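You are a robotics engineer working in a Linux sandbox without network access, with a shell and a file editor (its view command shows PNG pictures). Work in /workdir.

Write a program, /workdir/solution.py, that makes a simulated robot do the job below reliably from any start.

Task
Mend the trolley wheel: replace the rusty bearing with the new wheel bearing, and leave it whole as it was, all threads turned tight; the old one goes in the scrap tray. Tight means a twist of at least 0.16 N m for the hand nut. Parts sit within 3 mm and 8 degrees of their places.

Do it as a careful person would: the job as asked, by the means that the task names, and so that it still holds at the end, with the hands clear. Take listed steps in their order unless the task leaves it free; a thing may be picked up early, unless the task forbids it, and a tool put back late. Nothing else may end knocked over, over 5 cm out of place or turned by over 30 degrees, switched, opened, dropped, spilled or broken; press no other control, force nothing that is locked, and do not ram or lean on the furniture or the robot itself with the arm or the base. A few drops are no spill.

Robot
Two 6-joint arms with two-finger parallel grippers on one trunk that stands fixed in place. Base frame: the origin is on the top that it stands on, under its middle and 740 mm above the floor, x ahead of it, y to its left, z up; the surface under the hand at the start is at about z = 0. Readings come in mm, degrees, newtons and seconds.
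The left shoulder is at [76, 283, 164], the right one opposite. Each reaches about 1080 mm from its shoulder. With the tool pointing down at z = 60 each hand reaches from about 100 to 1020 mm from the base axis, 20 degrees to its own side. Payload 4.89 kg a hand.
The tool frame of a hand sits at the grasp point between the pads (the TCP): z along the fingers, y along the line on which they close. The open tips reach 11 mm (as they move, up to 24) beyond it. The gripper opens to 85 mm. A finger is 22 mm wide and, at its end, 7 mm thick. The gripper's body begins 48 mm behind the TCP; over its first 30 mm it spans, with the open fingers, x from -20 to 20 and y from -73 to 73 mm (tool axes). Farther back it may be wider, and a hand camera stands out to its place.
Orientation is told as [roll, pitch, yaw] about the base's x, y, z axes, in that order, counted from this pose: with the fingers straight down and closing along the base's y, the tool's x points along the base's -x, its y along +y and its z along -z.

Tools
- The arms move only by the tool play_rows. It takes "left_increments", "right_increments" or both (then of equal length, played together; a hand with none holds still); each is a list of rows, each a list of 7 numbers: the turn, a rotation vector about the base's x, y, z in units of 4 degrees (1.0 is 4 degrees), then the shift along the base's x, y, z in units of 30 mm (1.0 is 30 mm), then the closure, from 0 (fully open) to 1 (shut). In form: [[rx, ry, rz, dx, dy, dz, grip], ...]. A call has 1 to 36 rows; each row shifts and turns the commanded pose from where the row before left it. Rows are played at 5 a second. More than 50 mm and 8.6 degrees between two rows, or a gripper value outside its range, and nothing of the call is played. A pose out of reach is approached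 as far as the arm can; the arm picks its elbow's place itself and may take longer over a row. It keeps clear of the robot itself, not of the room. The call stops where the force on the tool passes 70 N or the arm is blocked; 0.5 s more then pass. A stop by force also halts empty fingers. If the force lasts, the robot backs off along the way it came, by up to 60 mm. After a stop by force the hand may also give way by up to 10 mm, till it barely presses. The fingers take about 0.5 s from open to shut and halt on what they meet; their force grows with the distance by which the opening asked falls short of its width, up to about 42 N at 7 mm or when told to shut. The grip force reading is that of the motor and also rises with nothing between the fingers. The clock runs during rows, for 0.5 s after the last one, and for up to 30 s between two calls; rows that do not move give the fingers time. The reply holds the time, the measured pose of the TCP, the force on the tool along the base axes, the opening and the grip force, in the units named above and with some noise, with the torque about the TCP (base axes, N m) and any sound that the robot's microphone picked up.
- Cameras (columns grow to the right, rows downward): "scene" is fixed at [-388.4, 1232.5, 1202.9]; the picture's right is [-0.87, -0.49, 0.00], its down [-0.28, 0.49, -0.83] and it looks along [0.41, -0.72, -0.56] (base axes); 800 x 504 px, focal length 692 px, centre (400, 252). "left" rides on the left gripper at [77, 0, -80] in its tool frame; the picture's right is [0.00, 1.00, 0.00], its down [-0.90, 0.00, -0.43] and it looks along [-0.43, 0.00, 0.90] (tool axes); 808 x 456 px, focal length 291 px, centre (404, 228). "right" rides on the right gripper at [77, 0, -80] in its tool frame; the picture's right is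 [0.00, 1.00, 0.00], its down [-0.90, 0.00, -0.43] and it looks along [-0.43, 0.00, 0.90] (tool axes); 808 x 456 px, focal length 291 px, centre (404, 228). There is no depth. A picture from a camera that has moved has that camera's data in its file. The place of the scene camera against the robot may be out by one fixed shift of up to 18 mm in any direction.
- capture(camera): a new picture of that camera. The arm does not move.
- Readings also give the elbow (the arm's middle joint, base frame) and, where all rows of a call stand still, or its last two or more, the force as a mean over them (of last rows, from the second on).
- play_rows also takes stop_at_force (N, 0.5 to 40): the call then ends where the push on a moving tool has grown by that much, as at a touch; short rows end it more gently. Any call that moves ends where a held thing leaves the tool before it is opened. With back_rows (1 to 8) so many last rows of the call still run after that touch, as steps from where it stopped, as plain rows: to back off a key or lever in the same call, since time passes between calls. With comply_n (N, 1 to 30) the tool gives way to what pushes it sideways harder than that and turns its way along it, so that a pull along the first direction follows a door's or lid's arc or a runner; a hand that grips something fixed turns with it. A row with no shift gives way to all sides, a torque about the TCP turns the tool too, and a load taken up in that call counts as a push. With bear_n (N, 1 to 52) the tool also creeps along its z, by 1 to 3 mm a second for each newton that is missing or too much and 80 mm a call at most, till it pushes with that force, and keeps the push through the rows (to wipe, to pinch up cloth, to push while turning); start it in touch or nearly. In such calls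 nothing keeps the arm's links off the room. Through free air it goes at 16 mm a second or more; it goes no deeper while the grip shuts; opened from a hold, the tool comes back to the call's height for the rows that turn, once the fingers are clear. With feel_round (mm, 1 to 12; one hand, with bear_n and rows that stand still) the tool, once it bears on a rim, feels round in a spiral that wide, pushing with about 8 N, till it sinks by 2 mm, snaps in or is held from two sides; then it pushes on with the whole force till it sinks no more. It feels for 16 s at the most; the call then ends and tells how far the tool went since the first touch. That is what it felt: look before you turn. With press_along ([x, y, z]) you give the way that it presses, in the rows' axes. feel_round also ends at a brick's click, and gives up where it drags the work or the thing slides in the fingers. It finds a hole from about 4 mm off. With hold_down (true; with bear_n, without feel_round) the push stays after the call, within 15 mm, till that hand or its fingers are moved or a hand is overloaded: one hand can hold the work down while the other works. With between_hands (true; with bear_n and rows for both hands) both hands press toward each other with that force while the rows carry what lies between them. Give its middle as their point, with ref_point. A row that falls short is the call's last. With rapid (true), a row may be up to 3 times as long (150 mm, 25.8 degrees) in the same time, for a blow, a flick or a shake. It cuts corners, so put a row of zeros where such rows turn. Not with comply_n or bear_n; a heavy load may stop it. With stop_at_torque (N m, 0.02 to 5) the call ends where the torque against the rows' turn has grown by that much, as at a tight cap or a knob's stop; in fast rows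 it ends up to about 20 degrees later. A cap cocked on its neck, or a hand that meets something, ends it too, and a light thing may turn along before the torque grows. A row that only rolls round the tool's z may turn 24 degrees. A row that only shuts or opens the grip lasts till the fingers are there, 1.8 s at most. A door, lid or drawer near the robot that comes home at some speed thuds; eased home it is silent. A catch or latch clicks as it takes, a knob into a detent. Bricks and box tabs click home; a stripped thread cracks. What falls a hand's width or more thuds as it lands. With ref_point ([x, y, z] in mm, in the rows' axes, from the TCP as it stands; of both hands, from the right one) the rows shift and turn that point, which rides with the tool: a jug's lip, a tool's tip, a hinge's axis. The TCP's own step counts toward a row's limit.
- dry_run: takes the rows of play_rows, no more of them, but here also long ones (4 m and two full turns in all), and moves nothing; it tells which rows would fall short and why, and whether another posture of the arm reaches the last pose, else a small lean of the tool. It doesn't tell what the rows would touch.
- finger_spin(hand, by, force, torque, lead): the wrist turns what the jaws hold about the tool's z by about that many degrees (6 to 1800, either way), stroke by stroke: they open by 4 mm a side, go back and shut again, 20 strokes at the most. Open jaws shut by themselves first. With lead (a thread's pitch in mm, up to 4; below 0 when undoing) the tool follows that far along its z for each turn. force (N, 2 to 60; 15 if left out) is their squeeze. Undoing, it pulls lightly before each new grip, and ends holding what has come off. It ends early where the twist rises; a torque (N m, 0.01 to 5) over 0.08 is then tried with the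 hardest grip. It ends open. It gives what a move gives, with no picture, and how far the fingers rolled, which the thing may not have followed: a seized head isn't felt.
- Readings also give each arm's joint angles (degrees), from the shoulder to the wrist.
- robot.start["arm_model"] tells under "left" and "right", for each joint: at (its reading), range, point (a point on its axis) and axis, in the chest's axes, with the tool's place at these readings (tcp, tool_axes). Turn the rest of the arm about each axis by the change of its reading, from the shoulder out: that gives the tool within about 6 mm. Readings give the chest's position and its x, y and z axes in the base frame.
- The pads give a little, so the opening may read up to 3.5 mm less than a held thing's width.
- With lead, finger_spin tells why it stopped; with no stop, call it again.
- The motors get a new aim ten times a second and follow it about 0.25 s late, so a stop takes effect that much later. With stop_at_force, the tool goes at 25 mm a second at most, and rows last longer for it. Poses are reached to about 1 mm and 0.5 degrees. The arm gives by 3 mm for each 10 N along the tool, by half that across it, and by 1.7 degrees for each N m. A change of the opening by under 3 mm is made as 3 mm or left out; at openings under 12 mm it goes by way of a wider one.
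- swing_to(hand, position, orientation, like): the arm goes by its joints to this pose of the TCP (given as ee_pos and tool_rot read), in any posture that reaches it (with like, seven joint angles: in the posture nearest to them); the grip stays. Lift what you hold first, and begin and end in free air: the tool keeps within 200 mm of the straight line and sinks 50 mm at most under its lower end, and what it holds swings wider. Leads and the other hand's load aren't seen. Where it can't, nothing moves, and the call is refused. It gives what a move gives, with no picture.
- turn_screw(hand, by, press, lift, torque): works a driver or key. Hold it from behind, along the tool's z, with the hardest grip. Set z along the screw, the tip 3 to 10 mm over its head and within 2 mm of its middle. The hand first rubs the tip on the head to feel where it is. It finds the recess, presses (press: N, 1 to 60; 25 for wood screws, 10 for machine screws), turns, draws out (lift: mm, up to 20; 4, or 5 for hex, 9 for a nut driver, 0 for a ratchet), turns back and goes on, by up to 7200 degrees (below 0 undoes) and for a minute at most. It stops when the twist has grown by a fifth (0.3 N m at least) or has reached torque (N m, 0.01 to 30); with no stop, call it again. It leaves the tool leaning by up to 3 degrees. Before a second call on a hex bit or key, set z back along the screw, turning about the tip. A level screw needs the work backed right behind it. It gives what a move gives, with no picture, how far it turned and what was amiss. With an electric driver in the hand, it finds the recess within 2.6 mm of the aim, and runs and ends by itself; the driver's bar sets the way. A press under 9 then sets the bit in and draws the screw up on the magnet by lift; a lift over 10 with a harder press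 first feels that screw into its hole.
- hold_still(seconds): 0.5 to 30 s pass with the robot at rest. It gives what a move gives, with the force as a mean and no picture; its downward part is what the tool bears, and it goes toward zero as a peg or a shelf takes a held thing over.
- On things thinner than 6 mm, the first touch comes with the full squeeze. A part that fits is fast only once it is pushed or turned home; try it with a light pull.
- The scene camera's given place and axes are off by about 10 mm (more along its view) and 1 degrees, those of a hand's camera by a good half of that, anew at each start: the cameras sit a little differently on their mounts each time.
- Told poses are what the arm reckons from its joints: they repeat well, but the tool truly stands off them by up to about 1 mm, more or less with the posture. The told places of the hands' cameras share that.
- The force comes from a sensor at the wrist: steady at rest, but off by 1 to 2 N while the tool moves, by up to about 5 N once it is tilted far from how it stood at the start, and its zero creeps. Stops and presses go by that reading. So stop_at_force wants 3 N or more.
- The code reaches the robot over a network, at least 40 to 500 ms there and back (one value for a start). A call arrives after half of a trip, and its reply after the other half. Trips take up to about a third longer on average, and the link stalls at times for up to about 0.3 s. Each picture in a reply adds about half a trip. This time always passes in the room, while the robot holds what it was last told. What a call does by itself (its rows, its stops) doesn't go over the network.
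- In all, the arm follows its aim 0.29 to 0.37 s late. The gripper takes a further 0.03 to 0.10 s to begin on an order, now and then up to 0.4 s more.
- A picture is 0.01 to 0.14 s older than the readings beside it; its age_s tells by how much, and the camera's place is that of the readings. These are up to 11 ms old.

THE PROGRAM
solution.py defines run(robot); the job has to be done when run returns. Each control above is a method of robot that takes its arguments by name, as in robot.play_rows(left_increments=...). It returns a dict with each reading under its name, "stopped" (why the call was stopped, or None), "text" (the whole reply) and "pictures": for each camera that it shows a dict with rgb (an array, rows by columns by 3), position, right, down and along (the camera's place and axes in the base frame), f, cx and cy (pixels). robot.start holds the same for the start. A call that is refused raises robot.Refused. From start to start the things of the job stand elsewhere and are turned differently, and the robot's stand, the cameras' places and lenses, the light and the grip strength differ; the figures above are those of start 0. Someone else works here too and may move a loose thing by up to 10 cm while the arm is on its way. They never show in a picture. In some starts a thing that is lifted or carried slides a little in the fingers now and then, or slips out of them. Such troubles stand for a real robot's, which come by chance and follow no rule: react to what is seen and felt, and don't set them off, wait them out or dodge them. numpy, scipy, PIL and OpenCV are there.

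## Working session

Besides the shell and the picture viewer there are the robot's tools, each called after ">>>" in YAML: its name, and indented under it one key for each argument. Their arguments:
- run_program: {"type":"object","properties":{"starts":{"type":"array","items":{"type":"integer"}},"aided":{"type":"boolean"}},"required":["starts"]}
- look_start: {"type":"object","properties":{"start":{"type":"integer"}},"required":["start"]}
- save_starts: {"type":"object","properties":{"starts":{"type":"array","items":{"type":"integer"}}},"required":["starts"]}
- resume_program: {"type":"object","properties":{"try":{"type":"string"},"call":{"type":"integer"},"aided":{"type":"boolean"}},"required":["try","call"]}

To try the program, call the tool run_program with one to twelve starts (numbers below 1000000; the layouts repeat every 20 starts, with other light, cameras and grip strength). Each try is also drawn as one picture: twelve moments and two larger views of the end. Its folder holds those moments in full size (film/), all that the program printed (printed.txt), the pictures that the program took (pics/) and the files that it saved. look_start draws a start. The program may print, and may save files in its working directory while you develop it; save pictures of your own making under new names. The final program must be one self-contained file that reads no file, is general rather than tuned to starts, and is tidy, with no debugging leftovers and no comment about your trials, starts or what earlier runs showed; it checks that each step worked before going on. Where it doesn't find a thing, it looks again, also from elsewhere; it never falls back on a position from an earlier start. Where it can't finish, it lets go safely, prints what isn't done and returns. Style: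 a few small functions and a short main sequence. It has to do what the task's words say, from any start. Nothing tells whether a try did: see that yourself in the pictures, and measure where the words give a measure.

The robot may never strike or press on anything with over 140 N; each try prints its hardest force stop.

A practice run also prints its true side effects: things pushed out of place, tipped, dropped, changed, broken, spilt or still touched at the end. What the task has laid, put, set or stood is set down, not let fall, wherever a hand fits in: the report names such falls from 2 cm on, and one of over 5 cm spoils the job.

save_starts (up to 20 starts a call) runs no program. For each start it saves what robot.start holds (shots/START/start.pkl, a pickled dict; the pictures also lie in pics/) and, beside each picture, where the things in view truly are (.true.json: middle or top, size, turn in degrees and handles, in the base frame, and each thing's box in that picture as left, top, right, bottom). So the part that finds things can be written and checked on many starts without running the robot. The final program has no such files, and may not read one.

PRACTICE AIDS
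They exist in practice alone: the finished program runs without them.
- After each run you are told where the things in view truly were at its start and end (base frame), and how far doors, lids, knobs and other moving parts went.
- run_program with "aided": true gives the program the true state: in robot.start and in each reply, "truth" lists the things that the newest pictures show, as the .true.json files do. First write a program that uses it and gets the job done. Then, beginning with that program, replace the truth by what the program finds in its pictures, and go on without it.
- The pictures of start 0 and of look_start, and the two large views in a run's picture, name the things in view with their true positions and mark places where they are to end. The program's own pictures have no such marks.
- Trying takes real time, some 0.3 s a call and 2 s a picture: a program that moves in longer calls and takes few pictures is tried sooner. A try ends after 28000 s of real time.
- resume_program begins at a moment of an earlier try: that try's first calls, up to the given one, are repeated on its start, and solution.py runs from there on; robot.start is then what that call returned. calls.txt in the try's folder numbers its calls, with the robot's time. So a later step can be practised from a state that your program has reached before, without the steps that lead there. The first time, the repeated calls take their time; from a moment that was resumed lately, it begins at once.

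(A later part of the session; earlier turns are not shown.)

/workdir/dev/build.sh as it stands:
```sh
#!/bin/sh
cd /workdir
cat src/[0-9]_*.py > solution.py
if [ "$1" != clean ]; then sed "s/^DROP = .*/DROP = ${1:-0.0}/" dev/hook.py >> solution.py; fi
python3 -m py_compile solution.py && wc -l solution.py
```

>>> run_program:
  starts: [1,5,18]
  aided: true

```text
start 1: the program ran to its end; ended at 753 s after 426 calls; force stops 0; side effects: none; picture: runs/054_start1/film.png
truly, at the start (base frame, mm): wheel bearing middle [391.0, -49.0, 10.0], turned 136.0 degrees; wheel bearing middle [354.0, 82.0, 98.0], turned -90.0 degrees; thread guard middle [354.0, 82.0, 32.0], turned -90.0 degrees; thread guard middle [354.0, 82.0, 113.0], turned -90.0 degrees; spoked wheel middle [354.0, 82.0, 72.0], turned -90.0 degrees; axle collar middle [354.0, 82.0, 123.0], turned -90.0 degrees; hand nut middle [354.0, 82.0, 135.0], turned -90.0 degrees; hub cap middle [354.0, 82.0, 156.0], turned -90.0 degrees; scrap tray top [260.0, -102.0, 4.0], turned 37.0 degrees; leaflet middle [567.0, 0.0, 133.0], turned -83.0 degrees; light switch rocker middle [736.0, 600.0, 453.0], turned to 7.0 degrees (shut -7.0, open 7.0); scrap tray middle [260.0, -102.0, 15.0], turned 37.0 degrees
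truly, at the end (base frame, mm): 
truly, parts that move: light switch rocker turns from -7 (shut) to 7 (open) degrees: 7 at the start, 7 to 7 on the way, 7 at the end
The wheel test ['wall', 'wall']
end t 753.4 calls 426 test drops 0 cpu 44

start 5: the program ran to its end; ended at 835 s after 492 calls; force stops 0; side effects: none; picture: runs/054_start5/film.png
truly, at the start (base frame, mm): wheel bearing middle [186.0, -180.0, 10.0], turned 53.0 degrees; thread guard middle [304.0, 82.0, 113.0], turned -90.0 degrees; spoked wheel middle [304.0, 82.0, 72.0], turned -90.0 degrees; axle collar middle [304.0, 82.0, 123.0], turned -90.0 degrees; hand nut middle [304.0, 82.0, 135.0], turned -90.0 degrees; hub cap middle [304.0, 82.0, 156.0], turned -90.0 degrees; scrap tray top [456.0, -131.0, 4.0], turned -3.0 degrees; leaflet middle [552.0, 147.0, 133.0], turned -90.0 degrees; scrap tray middle [456.0, -131.0, 15.0], turned -3.0 degrees
truly, at the end (base frame, mm): wheel bearing middle [186.0, -180.0, 10.0], turned 53.0 degrees; wheel bearing middle [184.0, -24.0, 10.0], turned -91.0 degrees; thread guard middle [304.0, 82.0, 32.0], turned -90.0 degrees; thread guard middle [140.0, 112.0, 6.0], turned -90.0 degrees; spacer tube middle [304.0, 82.0, 72.0], turned -1.0 degrees; spoked wheel middle [419.0, -293.0, 27.0], turned -90.0 degrees; axle collar middle [352.0, 235.0, 5.0], turned -90.0 degrees; hand nut middle [320.0, -120.0, 8.0], turned -141.0 degrees; hub cap middle [255.0, -65.0, 10.0], turned -75.0 degrees; rusty bearing middle [304.0, 82.0, 47.0], turned -90.0 degrees; scrap tray top [456.0, -131.0, 4.0], turned -3.0 degrees; leaflet middle [552.0, 147.0, 133.0], turned -90.0 degrees; scrap tray middle [456.0, -131.0, 15.0], turned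 -3.0 degrees
The wheel test ['wall', 'wall']
end t 835.0 calls 492 test drops 0 cpu 46

start 18: the program ran to its end; ended at 840 s after 513 calls; force stops 0; side effects: none; picture: runs/054_start18/film.png
truly, at the start (base frame, mm): wheel bearing middle [299.0, -266.0, 10.0], turned -143.0 degrees; wheel bearing middle [354.0, -18.0, 98.0], turned -90.0 degrees; thread guard middle [354.0, -18.0, 32.0], turned -90.0 degrees; thread guard middle [354.0, -18.0, 113.0], turned -90.0 degrees; spoked wheel middle [354.0, -18.0, 72.0], turned -90.0 degrees; axle collar middle [354.0, -18.0, 123.0], turned -90.0 degrees; hand nut middle [354.0, -18.0, 135.0], turned -90.0 degrees; hub cap middle [354.0, -18.0, 156.0], turned -90.0 degrees; rusty bearing middle [354.0, -18.0, 47.0], turned -90.0 degrees; scrap tray top [414.0, -298.0, 4.0], turned -115.0 degrees; leaflet middle [582.0, 61.0, 133.0], turned -80.0 degrees; scrap tray middle [414.0, -298.0, 15.0], turned -115.0 degrees
truly, at the end (base frame, mm): wheel bearing middle [299.0, -266.0, 10.0], turned -143.0 degrees; wheel bearing middle [268.0, -152.0, 10.0], turned -89.0 degrees; thread guard middle [354.0, -18.0, 32.0], turned -90.0 degrees; thread guard middle [551.0, -332.0, 6.0], turned -90.0 degrees; spacer tube middle [354.0, -18.0, 72.0], turned -133.0 degrees; spoked wheel middle [184.0, 97.0, 27.0], turned -90.0 degrees; axle collar middle [416.0, -156.0, 5.0], turned -104.0 degrees; hand nut middle [204.0, -80.0, 8.0], turned -135.0 degrees; hub cap middle [309.0, 136.0, 10.0], turned -90.0 degrees; rusty bearing middle [354.0, -18.0, 47.0], turned -90.0 degrees; scrap tray top [414.0, -298.0, 4.0], turned -115.0 degrees; leaflet middle [582.0, 61.0, 133.0], turned -80.0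 degrees; scrap tray middle [414.0, -298.0, 15.0], turned -115.0 degrees
The wheel test ['wall']
end t 839.6 calls 513 test drops 0 cpu 55
```

```bash
cd /workdir; for s in 1 5 18; do echo "--- $s"; awk '/== TEST spacer wall/{f=1} f' runs/054_start$s/log.txt | grep -E "^== (TEST|PLACED|NO|GOT)|!!|approach|close|stop" | cut -c1-170 | head -40; done; dev/build.sh clean; awk 'length>120' solution.py; python3 -m pyflakes solution.py 2>&1 | head; cp solution.py dev/clean_v6.py; cp -r src dev/src_v6; grep -n "#" solution.py
```

```text
--- 1
== TEST spacer wall
   approach(spacer) -> ('grip57', False, array([ 553.9, -328.1,   89.4,   57. ,  -59.6]))
   close(grip57) -> None [ 555.1 -328.4   24.2   57.1  -59.6] w 22.0 F [3.7, 2.7, 5.3]
   approach(spacer) -> ('grip-33', False, array([ 532.9, -315.3,   95. ,  -32.8,    0.9]))
   close(grip-33) -> None [ 532.1 -315.7   29.1  -32.7    1.2] w 31.7 F [-0.3, -0.8, 1.1]
== PLACED spacer wall [ 731.  -385.1   12.    90.    82.2]
   approach(spacer) -> ('grip-40', False, array([ 713.8, -383.1,   95.9,  -40.2,   -8.2]))
   close(grip-40) -> None [ 713.8 -382.7   32.1  -39.7   -8.3] w 31.7 F [-0.8, -1.3, -0.6]
== GOT wall [ 548.9 -314.1   11.    90.   179.7]
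== TEST spacer wall
   approach(spacer) -> ('grip-33', False, array([ 549.4, -325.2,   94.4,  -33.4,   89.6]))
   close(grip-33) -> None [ 548.1 -326.8   29.3  -32.9   89.5] w 31.7 F [2.8, 0.5, 3.1]
== PLACED spacer wall [ 731.  -334.6   12.    90.    95.2]
   approach(spacer) -> ('grip-33', False, array([ 717. , -335.8,   98.3,  -32.7,    2.9]))
   close(grip-33) -> None [ 716.  -334.9   34.1  -33.1    3.1] w 31.7 F [-0.4, -1.4, 0.1]
== GOT wall [ 548.1 -314.9   11.    90.     1.3]
   approach(spacer) -> ('grip-123', False, array([ 539.7, -314.7,   92.5,  -32.9,    1.2]))
   close(grip-123) -> None [ 538.6 -315.4   28.   -32.9    1.7] w 21.2 F [-0.2, -1.7, -0.4]
   approach(spacer) -> ('grip-33', True, array([ 547.9, -325.1,  103.9,  -32.9,   89.9]))
   close(grip-33) -> None [ 547.5 -325.7   38.2  -33.    90.4] w 21.2 F [2.4, 0.1, 2.7]
--- 5
== TEST spacer wall
   approach(spacer) -> ('grip57', False, array([ 346.3,  -50.3,   89.9,   57.1, -119.6]))
   close(grip57) -> None [ 345.   -50.5   24.2   57.3 -120.8] w 21.2 F [1.4, 2.7, 1.7]
   approach(spacer) -> ('grip-33', False, array([341.1, -37.8,  93.1, -32.8, -15.8]))
   close(grip-33) -> None [340.9 -38.2  29.5 -33.5 -15.7] w 31.6 F [-0.3, 0.4, 0.7]
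== PLACED spacer wall [ 687.  -286.1   12.    90.    97.3]
   approach(spacer) -> ('grip-40', False, array([ 671.7, -287. ,   95.8,  -39.9,    8.2]))
   close(grip-40) -> None [ 669.9 -288.3   31.5  -39.8    7.3] w 32.0 F [0.3, 1.3, 0.7]
== GOT wall [368.5 -46.8  11.   90.  164. ]
== TEST spacer wall
   approach(spacer) -> ('grip-33', False, array([ 371.8,  -36.6,   94.5,  -33.2, -106. ]))
   close(grip-33) -> None [ 371.9  -35.8   28.9  -32.8 -106.3] w 31.6 F [0.4, -0.4, -0.4]
== PLACED spacer wall [ 687.  -312.2   12.    90.    87.1]
   approach(spacer) -> ('grip-33', False, array([ 674.9, -311.6,   98.7,  -33. ,   -2.6]))
   approach(spacer) -> ('grip-33', False, array([ 674.4, -313.6,   98.7,  -33. ,    0.3]))
   approach(spacer) -> ('grip-40', False, array([ 672. , -314.4,   95.8,  -39.8,    0.9]))
   close(grip-40) -> None [ 672.3 -313.2   32.   -39.8    0.9] w 31.6 F [-0.5, 0.8, 0.7]
== GOT wall [355.9 -39.7  11.   90.  -18.1]
   approach(spacer) -> ('grip-123', False, array([348. , -37.5,  92.7, -32.6, -18.4]))
   close(grip-123) -> None [348.9 -36.1  27.6 -33.3 -18.3] w 21.2 F [-0.6, 0.7, 0.2]
   approach(spacer) -> ('grip-33', True, array([359. , -49.8, 103.5, -32.6, 105.2]))
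   close(grip-33) -> None [358.1 -50.5  38.9 -33.1 104.7] w 22.0 F [1.4, 1.5, 0.6]
--- 18
== TEST spacer wall
   approach(spacer) -> ('grip57', False, array([342.1, 238.8,  88.7,  57.2, 119.6]))
   close(grip57) -> None [341.7 240.9  24.6  57.3 120.1] w 21.3 F [2.1, 0.0, 1.2]
   approach(spacer) -> ('grip-33', False, array([337.6, 224.2,  94.5, -32.9,  30.5]))
   approach(spacer) -> ('grip40', False, array([374.2, 148.5,  92.8,  40. , 203.7]))
   close(grip40) -> None [372.9 148.3  27.4  40.  203.3] w 31.5 F [3.3, -1.4, 3.2]
== NO SPOT
== TEST spacer wall
   approach(spacer) -> ('grip-33', False, array([354.6, 221.7,  94. , -32.9, 135.5]))
   close(grip-33) -> None [354.6 222.3  29.3 -32.9 135. ] w 31.5 F [1.3, -0.5, 0.2]
== PLACED spacer wall [ 735.  -363.2   12.    90.    85.9]
   approach(spacer) -> ('grip-33', False, array([ 723.4, -362.1,   98.8,  -33.1,    0.1]))
   approach(spacer) -> ('grip-33', False, array([ 723.4, -364.3,   98.5,  -32.8,   -0.6]))
   close(grip-33) -> None [ 722.9 -363.5   33.8  -33.1   -0.1] w 31.5 F [2.7, -0.6, 2.3]
== GOT wall [348.6 228.4  11.   90.  207.7]
   approach(spacer) -> ('grip57', False, array([341.2, 225.2,  93.4, -33.3,  28. ]))
   close(grip57) -> None [340.6 223.8  27.3 -33.   27.3] w 22.0 F [2.6, -1.2, 2.6]
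   approach(spacer) -> ('grip-33', True, array([ 480.9, -438.1,  103.7,  -33.1,   90.2]))
   close(grip-33) -> None [ 481.  -438.5   38.4  -32.6   90.1] w 21.3 F [2.5, -1.1, 1.5]
1135 solution.py
python3.13: No module named pyflakes
18:THREAD_LENGTH = 11  # how far the nut travels from the thread's start to its seat
23:WALL_GAP = (11, 18)  # the least and the most room between the table's far edge and the wall
25:BRACKET = [(41, 75, 0, 0, PLATE_TOP), (13, 24, 0, -79, 17), (13, 24, 0, 79, 17), (3, 75, 39, 0, 32)]  # box and top
26:WHEEL_FOOT, RIM_TOP = 45, 87  # of the wheel on the axle
27:LEAN = -33  # the hand's pitch at which the palm passes beside the axle
28:PITCHES = (0, LEAN, 20, -20, 40, -40, 57, 65)  # at which the hand can work at the table
30:HOVER = 65  # the last stretch down is made slowly, by feel
31:SPARE = 14  # of the open fingers over a part's width
32:SEEN, FAINT = 0.38, 0.26  # the least match that counts as seeing a part: anywhere, and where it is expected
33:STROKE = 166  # the wrist joint turns the nut from this far on one side to as far on the other
34:TIGHT = 0.24  # N m, well above the least twist that counts
42:# Geometry
116:# The parts
261:# Seeing
516:# Moving
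532:        self.opening = self.wide = 85  # what the fingers are asked for now, and when they were last open
534:        self.told = ''  # the robot's replies since the fingers last shut
636:# The bench
701:        free &= self.off_leaflet(spots) > (15 if part.colours[0] in ('grey', 'steel') else 4)  # its print is grey, too
721:        farthest = part.points(pose)[:, 0].max() - 1  # the wall can be no nearer than that
734:# Handling
742:        self.missed = np.empty((0, 5))  # the poses in which the hand has tried for a part in vain
1060:        with suppress(Trouble):  # the part may be lying on it
1065:# The steps
```

>>> run_program:
  starts: [600,601,602,603,604,605,606,607,608,609]

```text
start 600: the program ran to its end; ended at 916 s after 424 calls; force stops 0; side effects: none; picture: runs/055_start600/film.png
truly, at the start (base frame, mm): wheel bearing middle [109.0, 22.0, 10.0], turned 177.0 degrees; thread guard middle [254.0, 82.0, 113.0], turned -90.0 degrees; spoked wheel middle [254.0, 82.0, 72.0], turned -90.0 degrees; hand nut middle [254.0, 82.0, 135.0], turned -90.0 degrees; hub cap middle [254.0, 82.0, 156.0], turned -90.0 degrees; scrap tray top [282.0, -180.0, 4.0], turned 27.0 degrees; light switch rocker middle [636.0, 600.0, 453.0], turned to 7.0 degrees (shut -7.0, open 7.0); leaflet middle [497.0, 33.0, 133.0], turned -87.0 degrees
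truly, at the end (base frame, mm): thread guard middle [254.0, 81.0, 113.0], turned -91.0 degrees; spoked wheel middle [255.0, 81.0, 72.0], turned -87.0 degrees; hand nut middle [254.0, 82.0, 135.0], turned -152.0 degrees; hub cap middle [254.0, 82.0, 156.0], turned -90.0 degrees; rusty bearing middle [282.0, -180.0, 14.0], turned -75.0 degrees; scrap tray top [282.0, -180.0, 4.0], turned 27.0 degrees; leaflet middle [497.0, 33.0, 133.0], turned -87.0 degrees; scrap tray middle [282.0, -180.0, 15.0], turned 27.0 degrees
truly, parts that move: light switch rocker turns from -7 (shut) to 7 (open) degrees: 7 at the start, 7 to 7 on the way, 7 at the end
The wheel is mended and the rusty bearing is in the scrap tray.

start 601: the program ran to its end; ended at 806 s after 389 calls; force stops 0; side effects: none; picture: runs/055_start601/film.png
truly, at the start (base frame, mm): wheel bearing middle [391.0, -49.0, 10.0], turned 136.0 degrees; wheel bearing middle [354.0, 82.0, 98.0], turned -90.0 degrees; thread guard middle [354.0, 82.0, 32.0], turned -90.0 degrees; thread guard middle [354.0, 82.0, 113.0], turned -90.0 degrees; spoked wheel middle [354.0, 82.0, 72.0], turned -90.0 degrees; axle collar middle [354.0, 82.0, 123.0], turned -90.0 degrees; hand nut middle [354.0, 82.0, 135.0], turned -90.0 degrees; hub cap middle [354.0, 82.0, 156.0], turned -90.0 degrees; leaflet middle [567.0, 0.0, 133.0], turned -83.0 degrees; light switch rocker middle [736.0, 600.0, 453.0], turned to 7.0 degrees (shut -7.0, open 7.0)
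truly, at the end (base frame, mm): wheel bearing middle [354.0, 82.0, 47.0], turned 136.0 degrees; wheel bearing middle [354.0, 82.0, 98.0], turned -91.0 degrees; thread guard middle [354.0, 82.0, 32.0], turned -90.0 degrees; thread guard middle [354.0, 82.0, 113.0], turned -91.0 degrees; spoked wheel middle [354.0, 82.0, 72.0], turned -90.0 degrees; axle collar middle [354.0, 82.0, 123.0], turned -91.0 degrees; hand nut middle [354.0, 82.0, 135.0], turned -127.0 degrees; hub cap middle [354.0, 82.0, 156.0], turned -90.0 degrees; rusty bearing middle [261.0, -101.0, 14.0], turned -60.0 degrees; scrap tray top [260.0, -101.0, 4.0], turned 37.0 degrees; leaflet middle [567.0, 0.0, 133.0], turned -83.0 degrees; scrap tray middle [260.0, -101.0, 15.0], turned 37.0 degrees
truly, parts that move: light switch rocker turns from -7 (shut) to 7 (open) degrees: 7 at the start, 7 to 7 on the way, 7 at the end
The wheel is mended and the rusty bearing is in the scrap tray.

start 602: the program ran to its end; ended at 838 s after 486 calls; force stops 0; side effects: none; picture: runs/055_start602/film.png
truly, at the start (base frame, mm): thread guard middle [204.0, 32.0, 32.0], turned -90.0 degrees; thread guard middle [204.0, 32.0, 113.0], turned -90.0 degrees; spoked wheel middle [204.0, 32.0, 72.0], turned -90.0 degrees; axle collar middle [204.0, 32.0, 123.0], turned -90.0 degrees; hand nut middle [204.0, 32.0, 135.0], turned -90.0 degrees; hub cap middle [204.0, 32.0, 156.0], turned -90.0 degrees; leaflet middle [459.0, 124.0, 133.0], turned -93.0 degrees
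truly, at the end (base frame, mm): thread guard middle [205.0, 32.0, 32.0], turned -90.0 degrees; thread guard middle [204.0, 32.0, 113.0], turned -90.0 degrees; spoked wheel middle [204.0, 32.0, 72.0], turned -90.0 degrees; axle collar middle [204.0, 32.0, 123.0], turned -90.0 degrees; hand nut middle [204.0, 32.0, 135.0], turned -160.0 degrees; hub cap middle [204.0, 32.0, 156.0], turned -90.0 degrees; rusty bearing middle [157.0, -264.0, 14.0], turned -15.0 degrees; scrap tray top [162.0, -270.0, 4.0], turned 132.0 degrees; leaflet middle [459.0, 124.0, 133.0], turned -93.0 degrees; scrap tray middle [162.0, -270.0, 15.0], turned 132.0 degrees
The wheel is mended and the rusty bearing is in the scrap tray.

start 603: the program ran to its end; ended at 844 s after 452 calls; force stops 0; side effects: none; picture: runs/055_start603/film.png
truly, at the start (base frame, mm): thread guard middle [254.0, 82.0, 113.0], turned -90.0 degrees; spoked wheel middle [254.0, 82.0, 72.0], turned -90.0 degrees; axle collar middle [254.0, 82.0, 123.0], turned -90.0 degrees; hand nut middle [254.0, 82.0, 135.0], turned -90.0 degrees; hub cap middle [254.0, 82.0, 156.0], turned -90.0 degrees; scrap tray top [279.0, -91.0, 4.0], turned -142.0 degrees; leaflet middle [520.0, 115.0, 133.0], turned -90.0 degrees
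truly, at the end (base frame, mm): thread guard middle [254.0, 82.0, 113.0], turned -90.0 degrees; spoked wheel middle [255.0, 82.0, 72.0], turned -90.0 degrees; axle collar middle [254.0, 82.0, 123.0], turned -90.0 degrees; hand nut middle [254.0, 82.0, 135.0], turned -158.0 degrees; hub cap middle [254.0, 82.0, 156.0], turned -90.0 degrees; rusty bearing middle [278.0, -89.0, 14.0], turned -60.0 degrees; scrap tray top [279.0, -91.0, 4.0], turned -142.0 degrees; leaflet middle [520.0, 115.0, 133.0], turned -90.0 degrees; scrap tray middle [279.0, -91.0, 15.0], turned -142.0 degrees
The wheel is mended and the rusty bearing is in the scrap tray.

start 604: the program ran to its end; ended at 762 s after 385 calls; force stops 0; side effects: none; picture: runs/055_start604/film.png
truly, at the start (base frame, mm): wheel bearing middle [115.0, -27.0, 10.0], turned -17.0 degrees; thread guard middle [204.0, 82.0, 32.0], turned -90.0 degrees; thread guard middle [204.0, 82.0, 113.0], turned -90.0 degrees; spoked wheel middle [204.0, 82.0, 72.0], turned -90.0 degrees; axle collar middle [204.0, 82.0, 123.0], turned -90.0 degrees; hand nut middle [204.0, 82.0, 135.0], turned -90.0 degrees; hub cap middle [204.0, 82.0, 156.0], turned -90.0 degrees; scrap tray top [156.0, -151.0, 4.0], turned 78.0 degrees; leaflet middle [459.0, 51.0, 133.0], turned -88.0 degrees
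truly, at the end (base frame, mm): thread guard middle [204.0, 82.0, 32.0], turned -90.0 degrees; thread guard middle [205.0, 82.0, 113.0], turned -90.0 degrees; spoked wheel middle [204.0, 82.0, 72.0], turned -90.0 degrees; axle collar middle [204.0, 82.0, 123.0], turned -90.0 degrees; hand nut middle [204.0, 82.0, 135.0], turned -152.0 degrees; hub cap middle [204.0, 82.0, 156.0], turned -90.0 degrees; rusty bearing middle [154.0, -150.0, 14.0], turned -16.0 degrees; scrap tray top [156.0, -151.0, 4.0], turned 78.0 degrees; leaflet middle [459.0, 51.0, 133.0], turned -88.0 degrees; scrap tray middle [156.0, -151.0, 15.0], turned 78.0 degrees
The wheel is mended and the rusty bearing is in the scrap tray.

start 605: the program ran to its end; ended at 849 s after 380 calls; force stops 0; side effects: none; picture: runs/055_start605/film.png
truly, at the start (base frame, mm): wheel bearing middle [186.0, -180.0, 10.0], turned 53.0 degrees; thread guard middle [304.0, 82.0, 113.0], turned -90.0 degrees; spoked wheel middle [304.0, 82.0, 72.0], turned -90.0 degrees; axle collar middle [304.0, 82.0, 123.0], turned -90.0 degrees; hand nut middle [304.0, 82.0, 135.0], turned -90.0 degrees; hub cap middle [304.0, 82.0, 156.0], turned -90.0 degrees; scrap tray top [456.0, -131.0, 4.0], turned -3.0 degrees; leaflet middle [552.0, 147.0, 133.0], turned -90.0 degrees; scrap tray middle [456.0, -131.0, 15.0], turned -3.0 degrees
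truly, at the end (base frame, mm): thread guard middle [305.0, 82.0, 113.0], turned -90.0 degrees; spoked wheel middle [304.0, 83.0, 72.0], turned -90.0 degrees; axle collar middle [304.0, 82.0, 123.0], turned -90.0 degrees; hand nut middle [304.0, 82.0, 135.0], turned -134.0 degrees; hub cap middle [304.0, 82.0, 156.0], turned -89.0 degrees; rusty bearing middle [457.0, -132.0, 14.0], turned -75.0 degrees; scrap tray top [456.0, -131.0, 4.0], turned -3.0 degrees; leaflet middle [552.0, 147.0, 133.0], turned -90.0 degrees; scrap tray middle [456.0, -131.0, 15.0], turned -3.0 degrees
The wheel is mended and the rusty bearing is in the scrap tray.

start 606: the program ran to its end; ended at 893 s after 386 calls; force stops 0; side effects: none; picture: runs/055_start606/film.png
truly, at the start (base frame, mm): wheel bearing middle [51.0, -163.0, 10.0], turned -113.0 degrees; thread guard middle [254.0, -18.0, 113.0], turned -90.0 degrees; spoked wheel middle [254.0, -18.0, 72.0], turned -90.0 degrees; hand nut middle [254.0, -18.0, 135.0], turned -90.0 degrees; hub cap middle [254.0, -18.0, 156.0], turned -90.0 degrees; scrap tray top [366.0, -302.0, 4.0], turned -84.0 degrees; leaflet middle [460.0, 37.0, 133.0], turned -96.0 degrees; scrap tray middle [366.0, -302.0, 15.0], turned -84.0 degrees
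truly, at the end (base frame, mm): thread guard middle [254.0, -18.0, 113.0], turned -90.0 degrees; spoked wheel middle [255.0, -18.0, 72.0], turned -90.0 degrees; hand nut middle [254.0, -18.0, 135.0], turned -129.0 degrees; hub cap middle [254.0, -18.0, 156.0], turned -89.0 degrees; rusty bearing middle [366.0, -301.0, 14.0], turned -88.0 degrees; scrap tray top [366.0, -303.0, 4.0], turned -84.0 degrees; leaflet middle [460.0, 37.0, 133.0], turned -96.0 degrees; scrap tray middle [366.0, -303.0, 15.0], turned -84.0 degrees
The wheel is mended and the rusty bearing is in the scrap tray.

start 607: the program ran to its end; ended at 822 s after 422 calls; force stops 0; side effects: none; picture: runs/055_start607/film.png
truly, at the start (base frame, mm): wheel bearing middle [18.0, -91.0, 10.0], turned 9.0 degrees; thread guard middle [254.0, 82.0, 113.0], turned -90.0 degrees; spoked wheel middle [254.0, 82.0, 72.0], turned -90.0 degrees; hand nut middle [254.0, 82.0, 135.0], turned -90.0 degrees; hub cap middle [254.0, 82.0, 156.0], turned -90.0 degrees; scrap tray top [251.0, -193.0, 4.0], turned -95.0 degrees; leaflet middle [486.0, 99.0, 133.0], turned -96.0 degrees
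truly, at the end (base frame, mm): thread guard middle [254.0, 82.0, 113.0], turned -91.0 degrees; spoked wheel middle [254.0, 82.0, 72.0], turned -90.0 degrees; hand nut middle [254.0, 82.0, 135.0], turned -148.0 degrees; hub cap middle [254.0, 82.0, 156.0], turned -90.0 degrees; rusty bearing middle [249.0, -194.0, 14.0], turned 0.0 degrees; scrap tray top [251.0, -193.0, 4.0], turned -95.0 degrees; leaflet middle [486.0, 99.0, 133.0], turned -96.0 degrees; scrap tray middle [251.0, -193.0, 15.0], turned -95.0 degrees
The wheel is mended and the rusty bearing is in the scrap tray.

start 608: the program ran to its end; ended at 736 s after 378 calls; force stops 0; side effects: none; picture: runs/055_start608/film.png
truly, at the start (base frame, mm): wheel bearing middle [434.0, -50.0, 10.0], turned 2.0 degrees; thread guard middle [354.0, 82.0, 32.0], turned -90.0 degrees; thread guard middle [354.0, 82.0, 113.0], turned -90.0 degrees; spoked wheel middle [354.0, 82.0, 72.0], turned -90.0 degrees; axle collar middle [354.0, 82.0, 123.0], turned -90.0 degrees; hand nut middle [354.0, 82.0, 135.0], turned -90.0 degrees; hub cap middle [354.0, 82.0, 156.0], turned -90.0 degrees; scrap tray top [207.0, -197.0, 4.0], turned -179.0 degrees; leaflet middle [589.0, -1.0, 133.0], turned -94.0 degrees
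truly, at the end (base frame, mm): wheel bearing middle [354.0, 82.0, 47.0], turned 32.0 degrees; thread guard middle [354.0, 82.0, 32.0], turned -90.0 degrees; thread guard middle [354.0, 82.0, 113.0], turned -90.0 degrees; spoked wheel middle [354.0, 82.0, 72.0], turned -90.0 degrees; axle collar middle [355.0, 82.0, 123.0], turned -90.0 degrees; hand nut middle [354.0, 82.0, 135.0], turned -124.0 degrees; hub cap middle [354.0, 82.0, 156.0], turned -90.0 degrees; rusty bearing middle [209.0, -196.0, 14.0], turned -41.0 degrees; scrap tray top [207.0, -197.0, 4.0], turned -179.0 degrees; leaflet middle [589.0, -1.0, 133.0], turned -94.0 degrees; scrap tray middle [207.0, -197.0, 15.0], turned -179.0 degrees
The wheel is mended and the rusty bearing is in the scrap tray.

start 609: the program ran to its end; ended at 825 s after 382 calls; force stops 0; side effects: none; picture: runs/055_start609/film.png
truly, at the start (base frame, mm): wheel bearing middle [290.0, -70.0, 10.0], turned 148.0 degrees; wheel bearing middle [354.0, 82.0, 98.0], turned -90.0 degrees; thread guard middle [354.0, 82.0, 32.0], turned -90.0 degrees; thread guard middle [354.0, 82.0, 113.0], turned -90.0 degrees; spoked wheel middle [354.0, 82.0, 72.0], turned -90.0 degrees; axle collar middle [354.0, 82.0, 123.0], turned -90.0 degrees; hand nut middle [354.0, 82.0, 135.0], turned -90.0 degrees; hub cap middle [354.0, 82.0, 156.0], turned -90.0 degrees; scrap tray top [427.0, -229.0, 4.0], turned -84.0 degrees; leaflet middle [599.0, 82.0, 133.0], turned -89.0 degrees; scrap tray middle [427.0, -229.0, 15.0], turned -84.0 degrees; light switch rocker middle [735.0, 600.0, 453.0], turned to 7.0 degrees (shut -7.0, open 7.0)
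truly, at the end (base frame, mm): wheel bearing middle [354.0, 82.0, 98.0], turned -90.0 degrees; thread guard middle [354.0, 82.0, 32.0], turned -91.0 degrees; thread guard middle [354.0, 82.0, 113.0], turned -90.0 degrees; spoked wheel middle [354.0, 82.0, 72.0], turned -90.0 degrees; axle collar middle [354.0, 82.0, 123.0], turned -89.0 degrees; hand nut middle [354.0, 82.0, 135.0], turned -158.0 degrees; hub cap middle [354.0, 82.0, 156.0], turned -90.0 degrees; rusty bearing middle [427.0, -228.0, 14.0], turned -165.0 degrees; scrap tray top [427.0, -229.0, 4.0], turned -84.0 degrees; leaflet middle [599.0, 82.0, 133.0], turned -89.0 degrees; scrap tray middle [427.0, -229.0, 15.0], turned -84.0 degrees
truly, parts that move: light switch rocker turns from -7 (shut) to 7 (open) degrees: 7 at the start, 7 to 7 on the way, 7 at the end
The wheel is mended and the rusty bearing is in the scrap tray.
```

```bash
cd /workdir; cmp solution.py dev/clean_v6.py && echo same; cat dev/recov.py; python3 dev/recov.py 055; ls runs/055_start602; cat runs/055_start602/printed.txt
```

```text
same
import sys,glob,json,os
run=sys.argv[1]
for d in sorted(glob.glob(f'runs/{run}_start*')):
    calls=[l.split() for l in open(d+'/calls.txt')]
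    caps=[(int(c[0]),float(c[1])) for c in calls if c[3]=='capture']
    js=sorted(glob.glob(d+'/pics/*_right.json'))[1:]
    ev=[]
    for (n,t),j in zip(caps,js):
        p=json.load(open(j))['position']
        if p[2]>470 and t>60:
            if not ev or t-ev[-1][1]>25: ev.append([t,t,n,os.path.basename(j)[:3]])
            ev[-1][1]=t
    print(d,len(caps),len(js),'surveys at',[(e[0],e[2],e[3]) for e in ev])
runs/055_start600 68 68 surveys at [(548.2, 262, '305')]
runs/055_start601 59 59 surveys at []
runs/055_start602 62 62 surveys at []
runs/055_start603 77 77 surveys at [(610.2, 353, '398')]
runs/055_start604 55 55 surveys at []
runs/055_start605 55 55 surveys at []
runs/055_start606 55 55 surveys at []
runs/055_start607 64 64 surveys at []
runs/055_start608 55 55 surveys at []
runs/055_start609 55 55 surveys at []
calls.txt
film
film.png
pics
printed.txt
solution.py
The wheel is mended and the rusty bearing is in the scrap tray.
```

View /workdir/runs/055_start602/film.png

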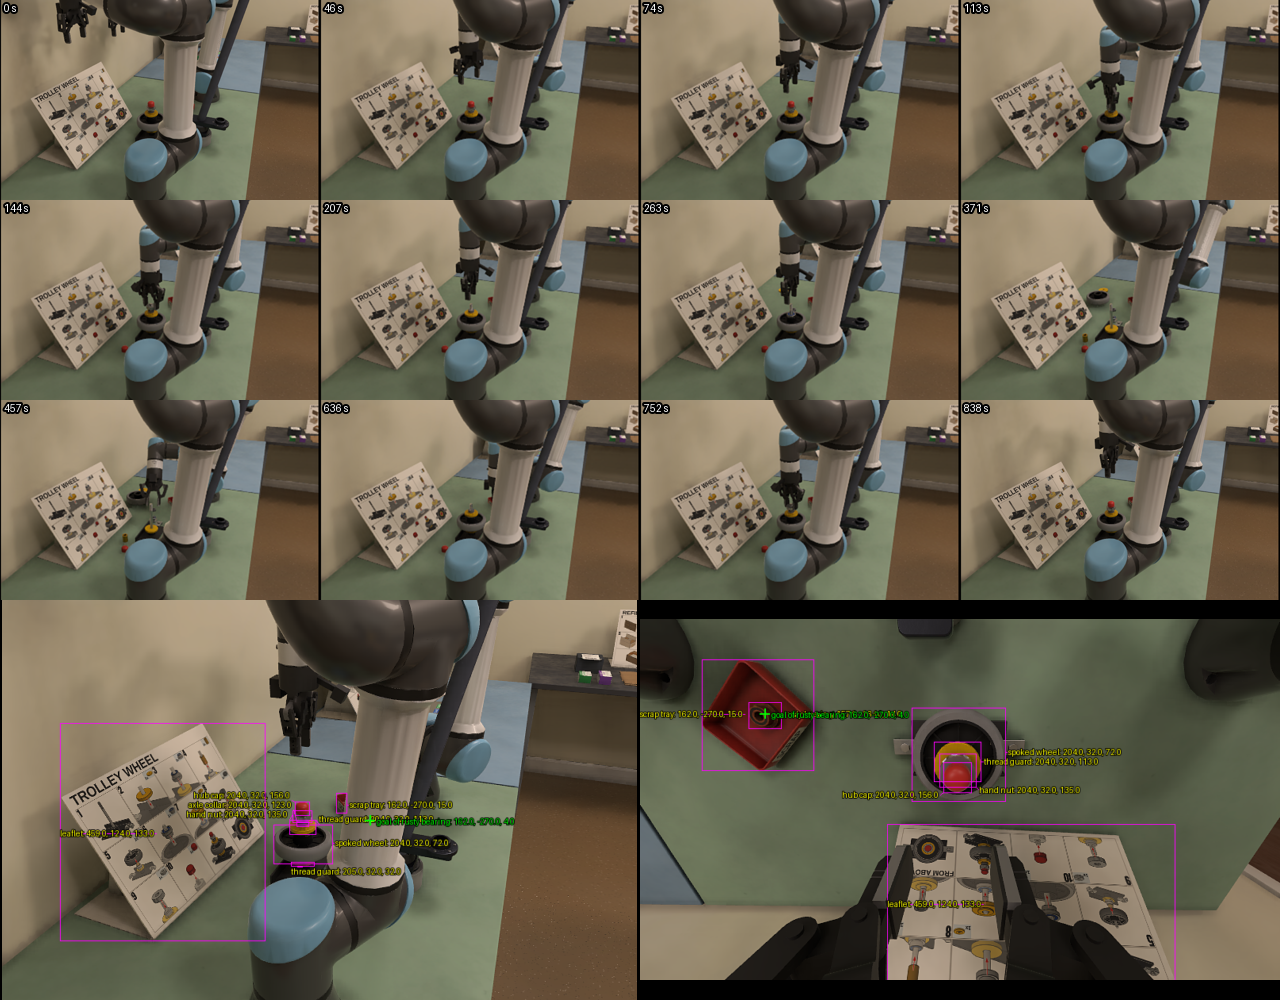

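>>> run_program:
  starts: [610,611,612,613,614,615,616,617,618,619]

```text
start 610: the program ran to its end; ended at 836 s after 383 calls; force stops 0; side effects: none; picture: runs/056_start610/film.png
truly, at the start (base frame, mm): wheel bearing middle [341.0, 115.0, 10.0], turned -78.0 degrees; thread guard middle [254.0, 82.0, 113.0], turned -90.0 degrees; spoked wheel middle [254.0, 82.0, 72.0], turned -90.0 degrees; axle collar middle [254.0, 82.0, 123.0], turned -90.0 degrees; hand nut middle [254.0, 82.0, 135.0], turned -90.0 degrees; hub cap middle [254.0, 82.0, 156.0], turned -90.0 degrees; leaflet middle [480.0, 48.0, 133.0], turned -91.0 degrees; light switch rocker middle [636.0, 600.0, 453.0], turned to 7.0 degrees (shut -7.0, open 7.0)
truly, at the end (base frame, mm): wheel bearing middle [254.0, 82.0, 47.0], turned -47.0 degrees; thread guard middle [254.0, 82.0, 113.0], turned -90.0 degrees; spoked wheel middle [254.0, 82.0, 72.0], turned -90.0 degrees; axle collar middle [254.0, 82.0, 123.0], turned -91.0 degrees; hand nut middle [254.0, 82.0, 135.0], turned -153.0 degrees; hub cap middle [254.0, 82.0, 156.0], turned -90.0 degrees; rusty bearing middle [196.0, -177.0, 14.0], turned 0.0 degrees; scrap tray top [198.0, -177.0, 4.0], turned -78.0 degrees; leaflet middle [480.0, 48.0, 133.0], turned -91.0 degrees; scrap tray middle [198.0, -177.0, 15.0], turned -78.0 degrees
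truly, parts that move: light switch rocker turns from -7 (shut) to 7 (open) degrees: 7 at the start, 7 to 7 on the way, 7 at the end
The wheel is mended and the rusty bearing is in the scrap tray.

start 611: the program ran to its end; ended at 797 s after 378 calls; force stops 0; side effects: none; picture: runs/056_start611/film.png
truly, at the start (base frame, mm): wheel bearing middle [173.0, -121.0, 10.0], turned -65.0 degrees; thread guard middle [354.0, 32.0, 113.0], turned -90.0 degrees; spoked wheel middle [354.0, 32.0, 72.0], turned -90.0 degrees; axle collar middle [354.0, 32.0, 123.0], turned -90.0 degrees; hand nut middle [354.0, 32.0, 135.0], turned -90.0 degrees; hub cap middle [354.0, 32.0, 156.0], turned -90.0 degrees; scrap tray top [513.0, -163.0, 4.0], turned -96.0 degrees; leaflet middle [595.0, 140.0, 133.0], turned -89.0 degrees; scrap tray middle [513.0, -163.0, 15.0], turned -96.0 degrees
truly, at the end (base frame, mm): thread guard middle [354.0, 32.0, 113.0], turned -90.0 degrees; spoked wheel middle [355.0, 32.0, 72.0], turned -90.0 degrees; hand nut middle [354.0, 32.0, 135.0], turned -124.0 degrees; hub cap middle [354.0, 32.0, 156.0], turned -90.0 degrees; rusty bearing middle [513.0, -161.0, 14.0], turned -90.0 degrees; scrap tray top [513.0, -163.0, 4.0], turned -96.0 degrees; leaflet middle [595.0, 140.0, 133.0], turned -89.0 degrees; scrap tray middle [513.0, -163.0, 15.0], turned -96.0 degrees
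The wheel is mended and the rusty bearing is in the scrap tray.

start 612: the program ran to its end; ended at 831 s after 383 calls; force stops 0; side effects: none; picture: runs/056_start612/film.png
truly, at the start (base frame, mm): wheel bearing middle [138.0, -2.0, 10.0], turned 123.0 degrees; thread guard middle [254.0, -18.0, 113.0], turned -90.0 degrees; spoked wheel middle [254.0, -18.0, 72.0], turned -90.0 degrees; hand nut middle [254.0, -18.0, 135.0], turned -90.0 degrees; hub cap middle [254.0, -18.0, 156.0], turned -90.0 degrees; scrap tray top [284.0, -273.0, 4.0], turned -93.0 degrees; leaflet middle [472.0, 43.0, 133.0], turned -98.0 degrees; scrap tray middle [284.0, -273.0, 15.0], turned -93.0 degrees
truly, at the end (base frame, mm): thread guard middle [254.0, -18.0, 113.0], turned -90.0 degrees; spoked wheel middle [255.0, -18.0, 72.0], turned -91.0 degrees; hand nut middle [254.0, -18.0, 135.0], turned -127.0 degrees; hub cap middle [254.0, -18.0, 156.0], turned -89.0 degrees; rusty bearing middle [284.0, -272.0, 14.0], turned -75.0 degrees; scrap tray top [284.0, -273.0, 4.0], turned -93.0 degrees; leaflet middle [472.0, 43.0, 133.0], turned -98.0 degrees; scrap tray middle [284.0, -273.0, 15.0], turned -93.0 degrees
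The wheel is mended and the rusty bearing is in the scrap tray.

start 613: the program ran to its end; ended at 860 s after 411 calls; force stops 0; side effects: none; picture: runs/056_start613/film.png
truly, at the start (base frame, mm): wheel bearing middle [221.0, -72.0, 10.0], turned -79.0 degrees; thread guard middle [254.0, 82.0, 113.0], turned -90.0 degrees; spoked wheel middle [254.0, 82.0, 72.0], turned -90.0 degrees; hand nut middle [254.0, 82.0, 135.0], turned -90.0 degrees; hub cap middle [254.0, 82.0, 156.0], turned -90.0 degrees; scrap tray top [275.0, -279.0, 4.0], turned -173.0 degrees; leaflet middle [493.0, 22.0, 133.0], turned -91.0 degrees
truly, at the end (base frame, mm): thread guard middle [255.0, 82.0, 113.0], turned -90.0 degrees; spoked wheel middle [254.0, 81.0, 72.0], turned -90.0 degrees; hand nut middle [254.0, 82.0, 135.0], turned -149.0 degrees; hub cap middle [254.0, 82.0, 156.0], turned -89.0 degrees; rusty bearing middle [274.0, -278.0, 14.0], turned -60.0 degrees; scrap tray top [275.0, -279.0, 4.0], turned -173.0 degrees; leaflet middle [493.0, 22.0, 133.0], turned -91.0 degrees
The wheel is mended and the rusty bearing is in the scrap tray.

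start 614: the program ran to its end; ended at 696 s after 379 calls; force stops 0; side effects: none; picture: runs/056_start614/film.png
truly, at the start (base frame, mm): thread guard middle [254.0, 82.0, 113.0], turned -90.0 degrees; spoked wheel middle [254.0, 82.0, 72.0], turned -90.0 degrees; axle collar middle [254.0, 82.0, 123.0], turned -90.0 degrees; hand nut middle [254.0, 82.0, 135.0], turned -90.0 degrees; hub cap middle [254.0, 82.0, 156.0], turned -90.0 degrees; leaflet middle [489.0, 151.0, 133.0], turned -87.0 degrees
truly, at the end (base frame, mm): thread guard middle [254.0, 82.0, 113.0], turned -90.0 degrees; spoked wheel middle [255.0, 81.0, 72.0], turned -90.0 degrees; axle collar middle [254.0, 82.0, 123.0], turned -90.0 degrees; hand nut middle [254.0, 82.0, 135.0], turned -154.0 degrees; hub cap middle [254.0, 82.0, 156.0], turned -90.0 degrees; rusty bearing middle [204.0, -116.0, 14.0], turned 180.0 degrees; scrap tray top [205.0, -115.0, 4.0], turned 93.0 degrees; leaflet middle [489.0, 151.0, 133.0], turned -87.0 degrees; scrap tray middle [205.0, -115.0, 15.0], turned 93.0 degrees
The wheel is mended and the rusty bearing is in the scrap tray.

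start 615: the program ran to its end; ended at 736 s after 385 calls; force stops 0; side effects: none; picture: runs/056_start615/film.png
truly, at the start (base frame, mm): wheel bearing middle [170.0, -233.0, 10.0], turned -105.0 degrees; thread guard middle [254.0, 32.0, 113.0], turned -90.0 degrees; spoked wheel middle [254.0, 32.0, 72.0], turned -90.0 degrees; hand nut middle [254.0, 32.0, 135.0], turned -90.0 degrees; hub cap middle [254.0, 32.0, 156.0], turned -90.0 degrees; scrap tray top [144.0, -109.0, 4.0], turned -155.0 degrees; leaflet middle [443.0, 151.0, 133.0], turned -88.0 degrees
truly, at the end (base frame, mm): thread guard middle [254.0, 32.0, 113.0], turned -91.0 degrees; spoked wheel middle [254.0, 32.0, 72.0], turned -90.0 degrees; hand nut middle [254.0, 32.0, 135.0], turned -155.0 degrees; hub cap middle [254.0, 32.0, 156.0], turned -90.0 degrees; rusty bearing middle [143.0, -110.0, 14.0], turned -45.0 degrees; scrap tray top [144.0, -109.0, 4.0], turned -155.0 degrees; leaflet middle [443.0, 151.0, 133.0], turned -88.0 degrees; scrap tray middle [144.0, -109.0, 15.0], turned -155.0 degrees
The wheel is mended and the rusty bearing is in the scrap tray.

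start 616: the program ran to its end; ended at 840 s after 377 calls; force stops 0; side effects: none; picture: runs/056_start616/film.png
truly, at the start (base frame, mm): wheel bearing middle [199.0, -224.0, 10.0], turned 131.0 degrees; thread guard middle [304.0, -18.0, 113.0], turned -90.0 degrees; spoked wheel middle [304.0, -18.0, 72.0], turned -90.0 degrees; axle collar middle [304.0, -18.0, 123.0], turned -90.0 degrees; hand nut middle [304.0, -18.0, 135.0], turned -90.0 degrees; hub cap middle [304.0, -18.0, 156.0], turned -90.0 degrees; scrap tray top [452.0, -262.0, 4.0], turned -114.0 degrees; leaflet middle [539.0, 70.0, 133.0], turned -85.0 degrees; scrap tray middle [452.0, -262.0, 15.0], turned -114.0 degrees
truly, at the end (base frame, mm): thread guard middle [304.0, -18.0, 113.0], turned -90.0 degrees; spoked wheel middle [303.0, -17.0, 72.0], turned -90.0 degrees; axle collar middle [304.0, -18.0, 123.0], turned -90.0 degrees; hand nut middle [304.0, -18.0, 135.0], turned -123.0 degrees; hub cap middle [304.0, -18.0, 156.0], turned -90.0 degrees; rusty bearing middle [450.0, -261.0, 14.0], turned -30.0 degrees; scrap tray top [452.0, -262.0, 4.0], turned -114.0 degrees; leaflet middle [539.0, 70.0, 133.0], turned -85.0 degrees; scrap tray middle [452.0, -262.0, 15.0], turned -114.0 degrees
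The wheel is mended and the rusty bearing is in the scrap tray.

start 617: the program ran to its end; ended at 968 s after 425 calls; force stops 0; side effects: none; picture: runs/056_start617/film.png
truly, at the start (base frame, mm): wheel bearing middle [193.0, -183.0, 10.0], turned 153.0 degrees; thread guard middle [254.0, 82.0, 113.0], turned -90.0 degrees; spoked wheel middle [254.0, 82.0, 72.0], turned -90.0 degrees; hand nut middle [254.0, 82.0, 135.0], turned -90.0 degrees; hub cap middle [254.0, 82.0, 156.0], turned -90.0 degrees; scrap tray top [314.0, -66.0, 4.0], turned -167.0 degrees; leaflet middle [508.0, 144.0, 133.0], turned -92.0 degrees; scrap tray middle [314.0, -66.0, 15.0], turned -167.0 degrees
truly, at the end (base frame, mm): thread guard middle [254.0, 82.0, 113.0], turned -90.0 degrees; spoked wheel middle [255.0, 83.0, 72.0], turned -90.0 degrees; hand nut middle [254.0, 82.0, 135.0], turned -152.0 degrees; hub cap middle [254.0, 82.0, 156.0], turned -90.0 degrees; rusty bearing middle [312.0, -65.0, 14.0], turned -90.0 degrees; scrap tray top [314.0, -66.0, 4.0], turned -167.0 degrees; scrap tray middle [314.0, -66.0, 15.0], turned -167.0 degrees; leaflet middle [508.0, 144.0, 133.0], turned -92.0 degrees
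The wheel is mended and the rusty bearing is in the scrap tray.

start 618: the program ran to its end; ended at 739 s after 379 calls; force stops 0; side effects: none; picture: runs/056_start618/film.png
truly, at the start (base frame, mm): wheel bearing middle [299.0, -266.0, 10.0], turned -143.0 degrees; thread guard middle [354.0, -18.0, 32.0], turned -90.0 degrees; thread guard middle [354.0, -18.0, 113.0], turned -90.0 degrees; spoked wheel middle [354.0, -18.0, 72.0], turned -90.0 degrees; axle collar middle [354.0, -18.0, 123.0], turned -90.0 degrees; hand nut middle [354.0, -18.0, 135.0], turned -90.0 degrees; hub cap middle [354.0, -18.0, 156.0], turned -90.0 degrees; scrap tray top [414.0, -298.0, 4.0], turned -115.0 degrees; leaflet middle [582.0, 61.0, 133.0], turned -80.0 degrees; scrap tray middle [414.0, -298.0, 15.0], turned -115.0 degrees
truly, at the end (base frame, mm): thread guard middle [355.0, -18.0, 32.0], turned -91.0 degrees; thread guard middle [354.0, -17.0, 113.0], turned -90.0 degrees; spoked wheel middle [354.0, -17.0, 72.0], turned -90.0 degrees; axle collar middle [354.0, -17.0, 123.0], turned -90.0 degrees; hand nut middle [354.0, -18.0, 135.0], turned -125.0 degrees; hub cap middle [354.0, -18.0, 156.0], turned -90.0 degrees; rusty bearing middle [414.0, -298.0, 14.0], turned -31.0 degrees; scrap tray top [414.0, -298.0, 4.0], turned -115.0 degrees; leaflet middle [582.0, 61.0, 133.0], turned -80.0 degrees; scrap tray middle [414.0, -298.0, 15.0], turned -115.0 degrees
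The wheel is mended and the rusty bearing is in the scrap tray.

start 619: the program ran to its end; ended at 741 s after 380 calls; force stops 0; side effects: none; picture: runs/056_start619/film.png
truly, at the start (base frame, mm): wheel bearing middle [266.0, -93.0, 10.0], turned -15.0 degrees; wheel bearing middle [254.0, 82.0, 98.0], turned -90.0 degrees; thread guard middle [254.0, 82.0, 32.0], turned -90.0 degrees; thread guard middle [254.0, 82.0, 113.0], turned -90.0 degrees; spoked wheel middle [254.0, 82.0, 72.0], turned -90.0 degrees; axle collar middle [254.0, 82.0, 123.0], turned -90.0 degrees; hand nut middle [254.0, 82.0, 135.0], turned -90.0 degrees; hub cap middle [254.0, 82.0, 156.0], turned -90.0 degrees; scrap tray top [202.0, -227.0, 4.0], turned -76.0 degrees; leaflet middle [489.0, 31.0, 133.0], turned -89.0 degrees
truly, at the end (base frame, mm): wheel bearing middle [254.0, 82.0, 98.0], turned -90.0 degrees; thread guard middle [254.0, 82.0, 32.0], turned -90.0 degrees; thread guard middle [254.0, 83.0, 113.0], turned -90.0 degrees; spoked wheel middle [254.0, 82.0, 72.0], turned -90.0 degrees; axle collar middle [254.0, 82.0, 123.0], turned -90.0 degrees; hand nut middle [254.0, 82.0, 135.0], turned -158.0 degrees; hub cap middle [254.0, 82.0, 156.0], turned -90.0 degrees; rusty bearing middle [200.0, -226.0, 14.0], turned 0.0 degrees; scrap tray top [202.0, -227.0, 4.0], turned -76.0 degrees; leaflet middle [489.0, 31.0, 133.0], turned -89.0 degrees; scrap tray middle [202.0, -227.0, 15.0], turned -76.0 degrees
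The wheel is mended and the rusty bearing is in the scrap tray.
```

```bash
cd /workdir; python3 dev/recov.py 056; cat dev/allsheet.py dev/evsheet.py; head -5 runs/055_start604/calls.txt; ls runs/055_start604/pics | head -8; ls runs/055_start604/film; cat runs/055_start604/pics/$(ls runs/055_start604/pics | grep json | tail -1)
```

```text
runs/056_start610 55 55 surveys at []
runs/056_start611 55 55 surveys at []
runs/056_start612 55 55 surveys at []
runs/056_start613 64 64 surveys at []
runs/056_start614 55 55 surveys at []
runs/056_start615 55 55 surveys at []
runs/056_start616 55 55 surveys at []
runs/056_start617 67 67 surveys at [(409.4, 192, '229')]
runs/056_start618 55 55 surveys at []
runs/056_start619 55 55 surveys at []
import sys,glob,os,cv2,json,numpy as np
d,a,b,out=sys.argv[1],int(sys.argv[2]),int(sys.argv[3]),sys.argv[4]
ps=sorted(glob.glob(d+'/pics/*_right.png'))[a:b]
ims=[]
for p in ps:
    im=cv2.resize(cv2.imread(p),(404,228),interpolation=cv2.INTER_AREA)
    pos=json.load(open(p[:-3]+'json'))['position']
    cv2.putText(im,os.path.basename(p)[:3]+' %d %d %d'%tuple(pos),(4,18),0,0.55,(0,255,255),2); ims.append(im)
while len(ims)%5: ims.append(ims[0]*0)
cv2.imwrite(out,np.vstack([np.hstack(ims[k:k+5]) for k in range(0,len(ims),5)]))
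import sys,glob,os,cv2,numpy as np
def sheet(d,num,out,before=6,after=10):
    ps=sorted(glob.glob(d+'/pics/*_right.png'))
    i=[os.path.basename(p)[:3] for p in ps].index(num)
    ims=[]
    for p in ps[max(i-before,0):i+after]:
        im=cv2.resize(cv2.imread(p),(484,273),interpolation=cv2.INTER_AREA)
        cv2.putText(im,os.path.basename(p)[:3],(4,18),0,0.6,(0,255,255),2); ims.append(im)
    while len(ims)%4: ims.append(ims[0]*0)
    cv2.imwrite(out,np.vstack([np.hstack(ims[k:k+4]) for k in range(0,len(ims),4)]))
sheet(sys.argv[1],sys.argv[2],sys.argv[3])
1 3.5 s play_rows
2 3.8 s dry_run
3 7.0 s play_rows
4 7.1 s capture
5 7.3 s dry_run
000_left.json
000_left.png
000_right.json
000_right.png
000_scene.json
000_scene.png
005_right.json
005_right.png
00_0s.png
01_31s.png
02_70s.png
03_95s.png
04_119s.png
05_172s.png
06_221s.png
07_310s.png
08_388s.png
09_488s.png
10_695s.png
11_762s.png
{"position": [127.3, 83.6, 316.4], "right": [0.0008, 1.0, -0.0076], "down": [0.9003, 0.0027, 0.4353], "along": [0.4353, -0.0071, -0.9003], "f": 290.8, "cx": 404.0, "cy": 228.0, "age_s": 0.033}
```

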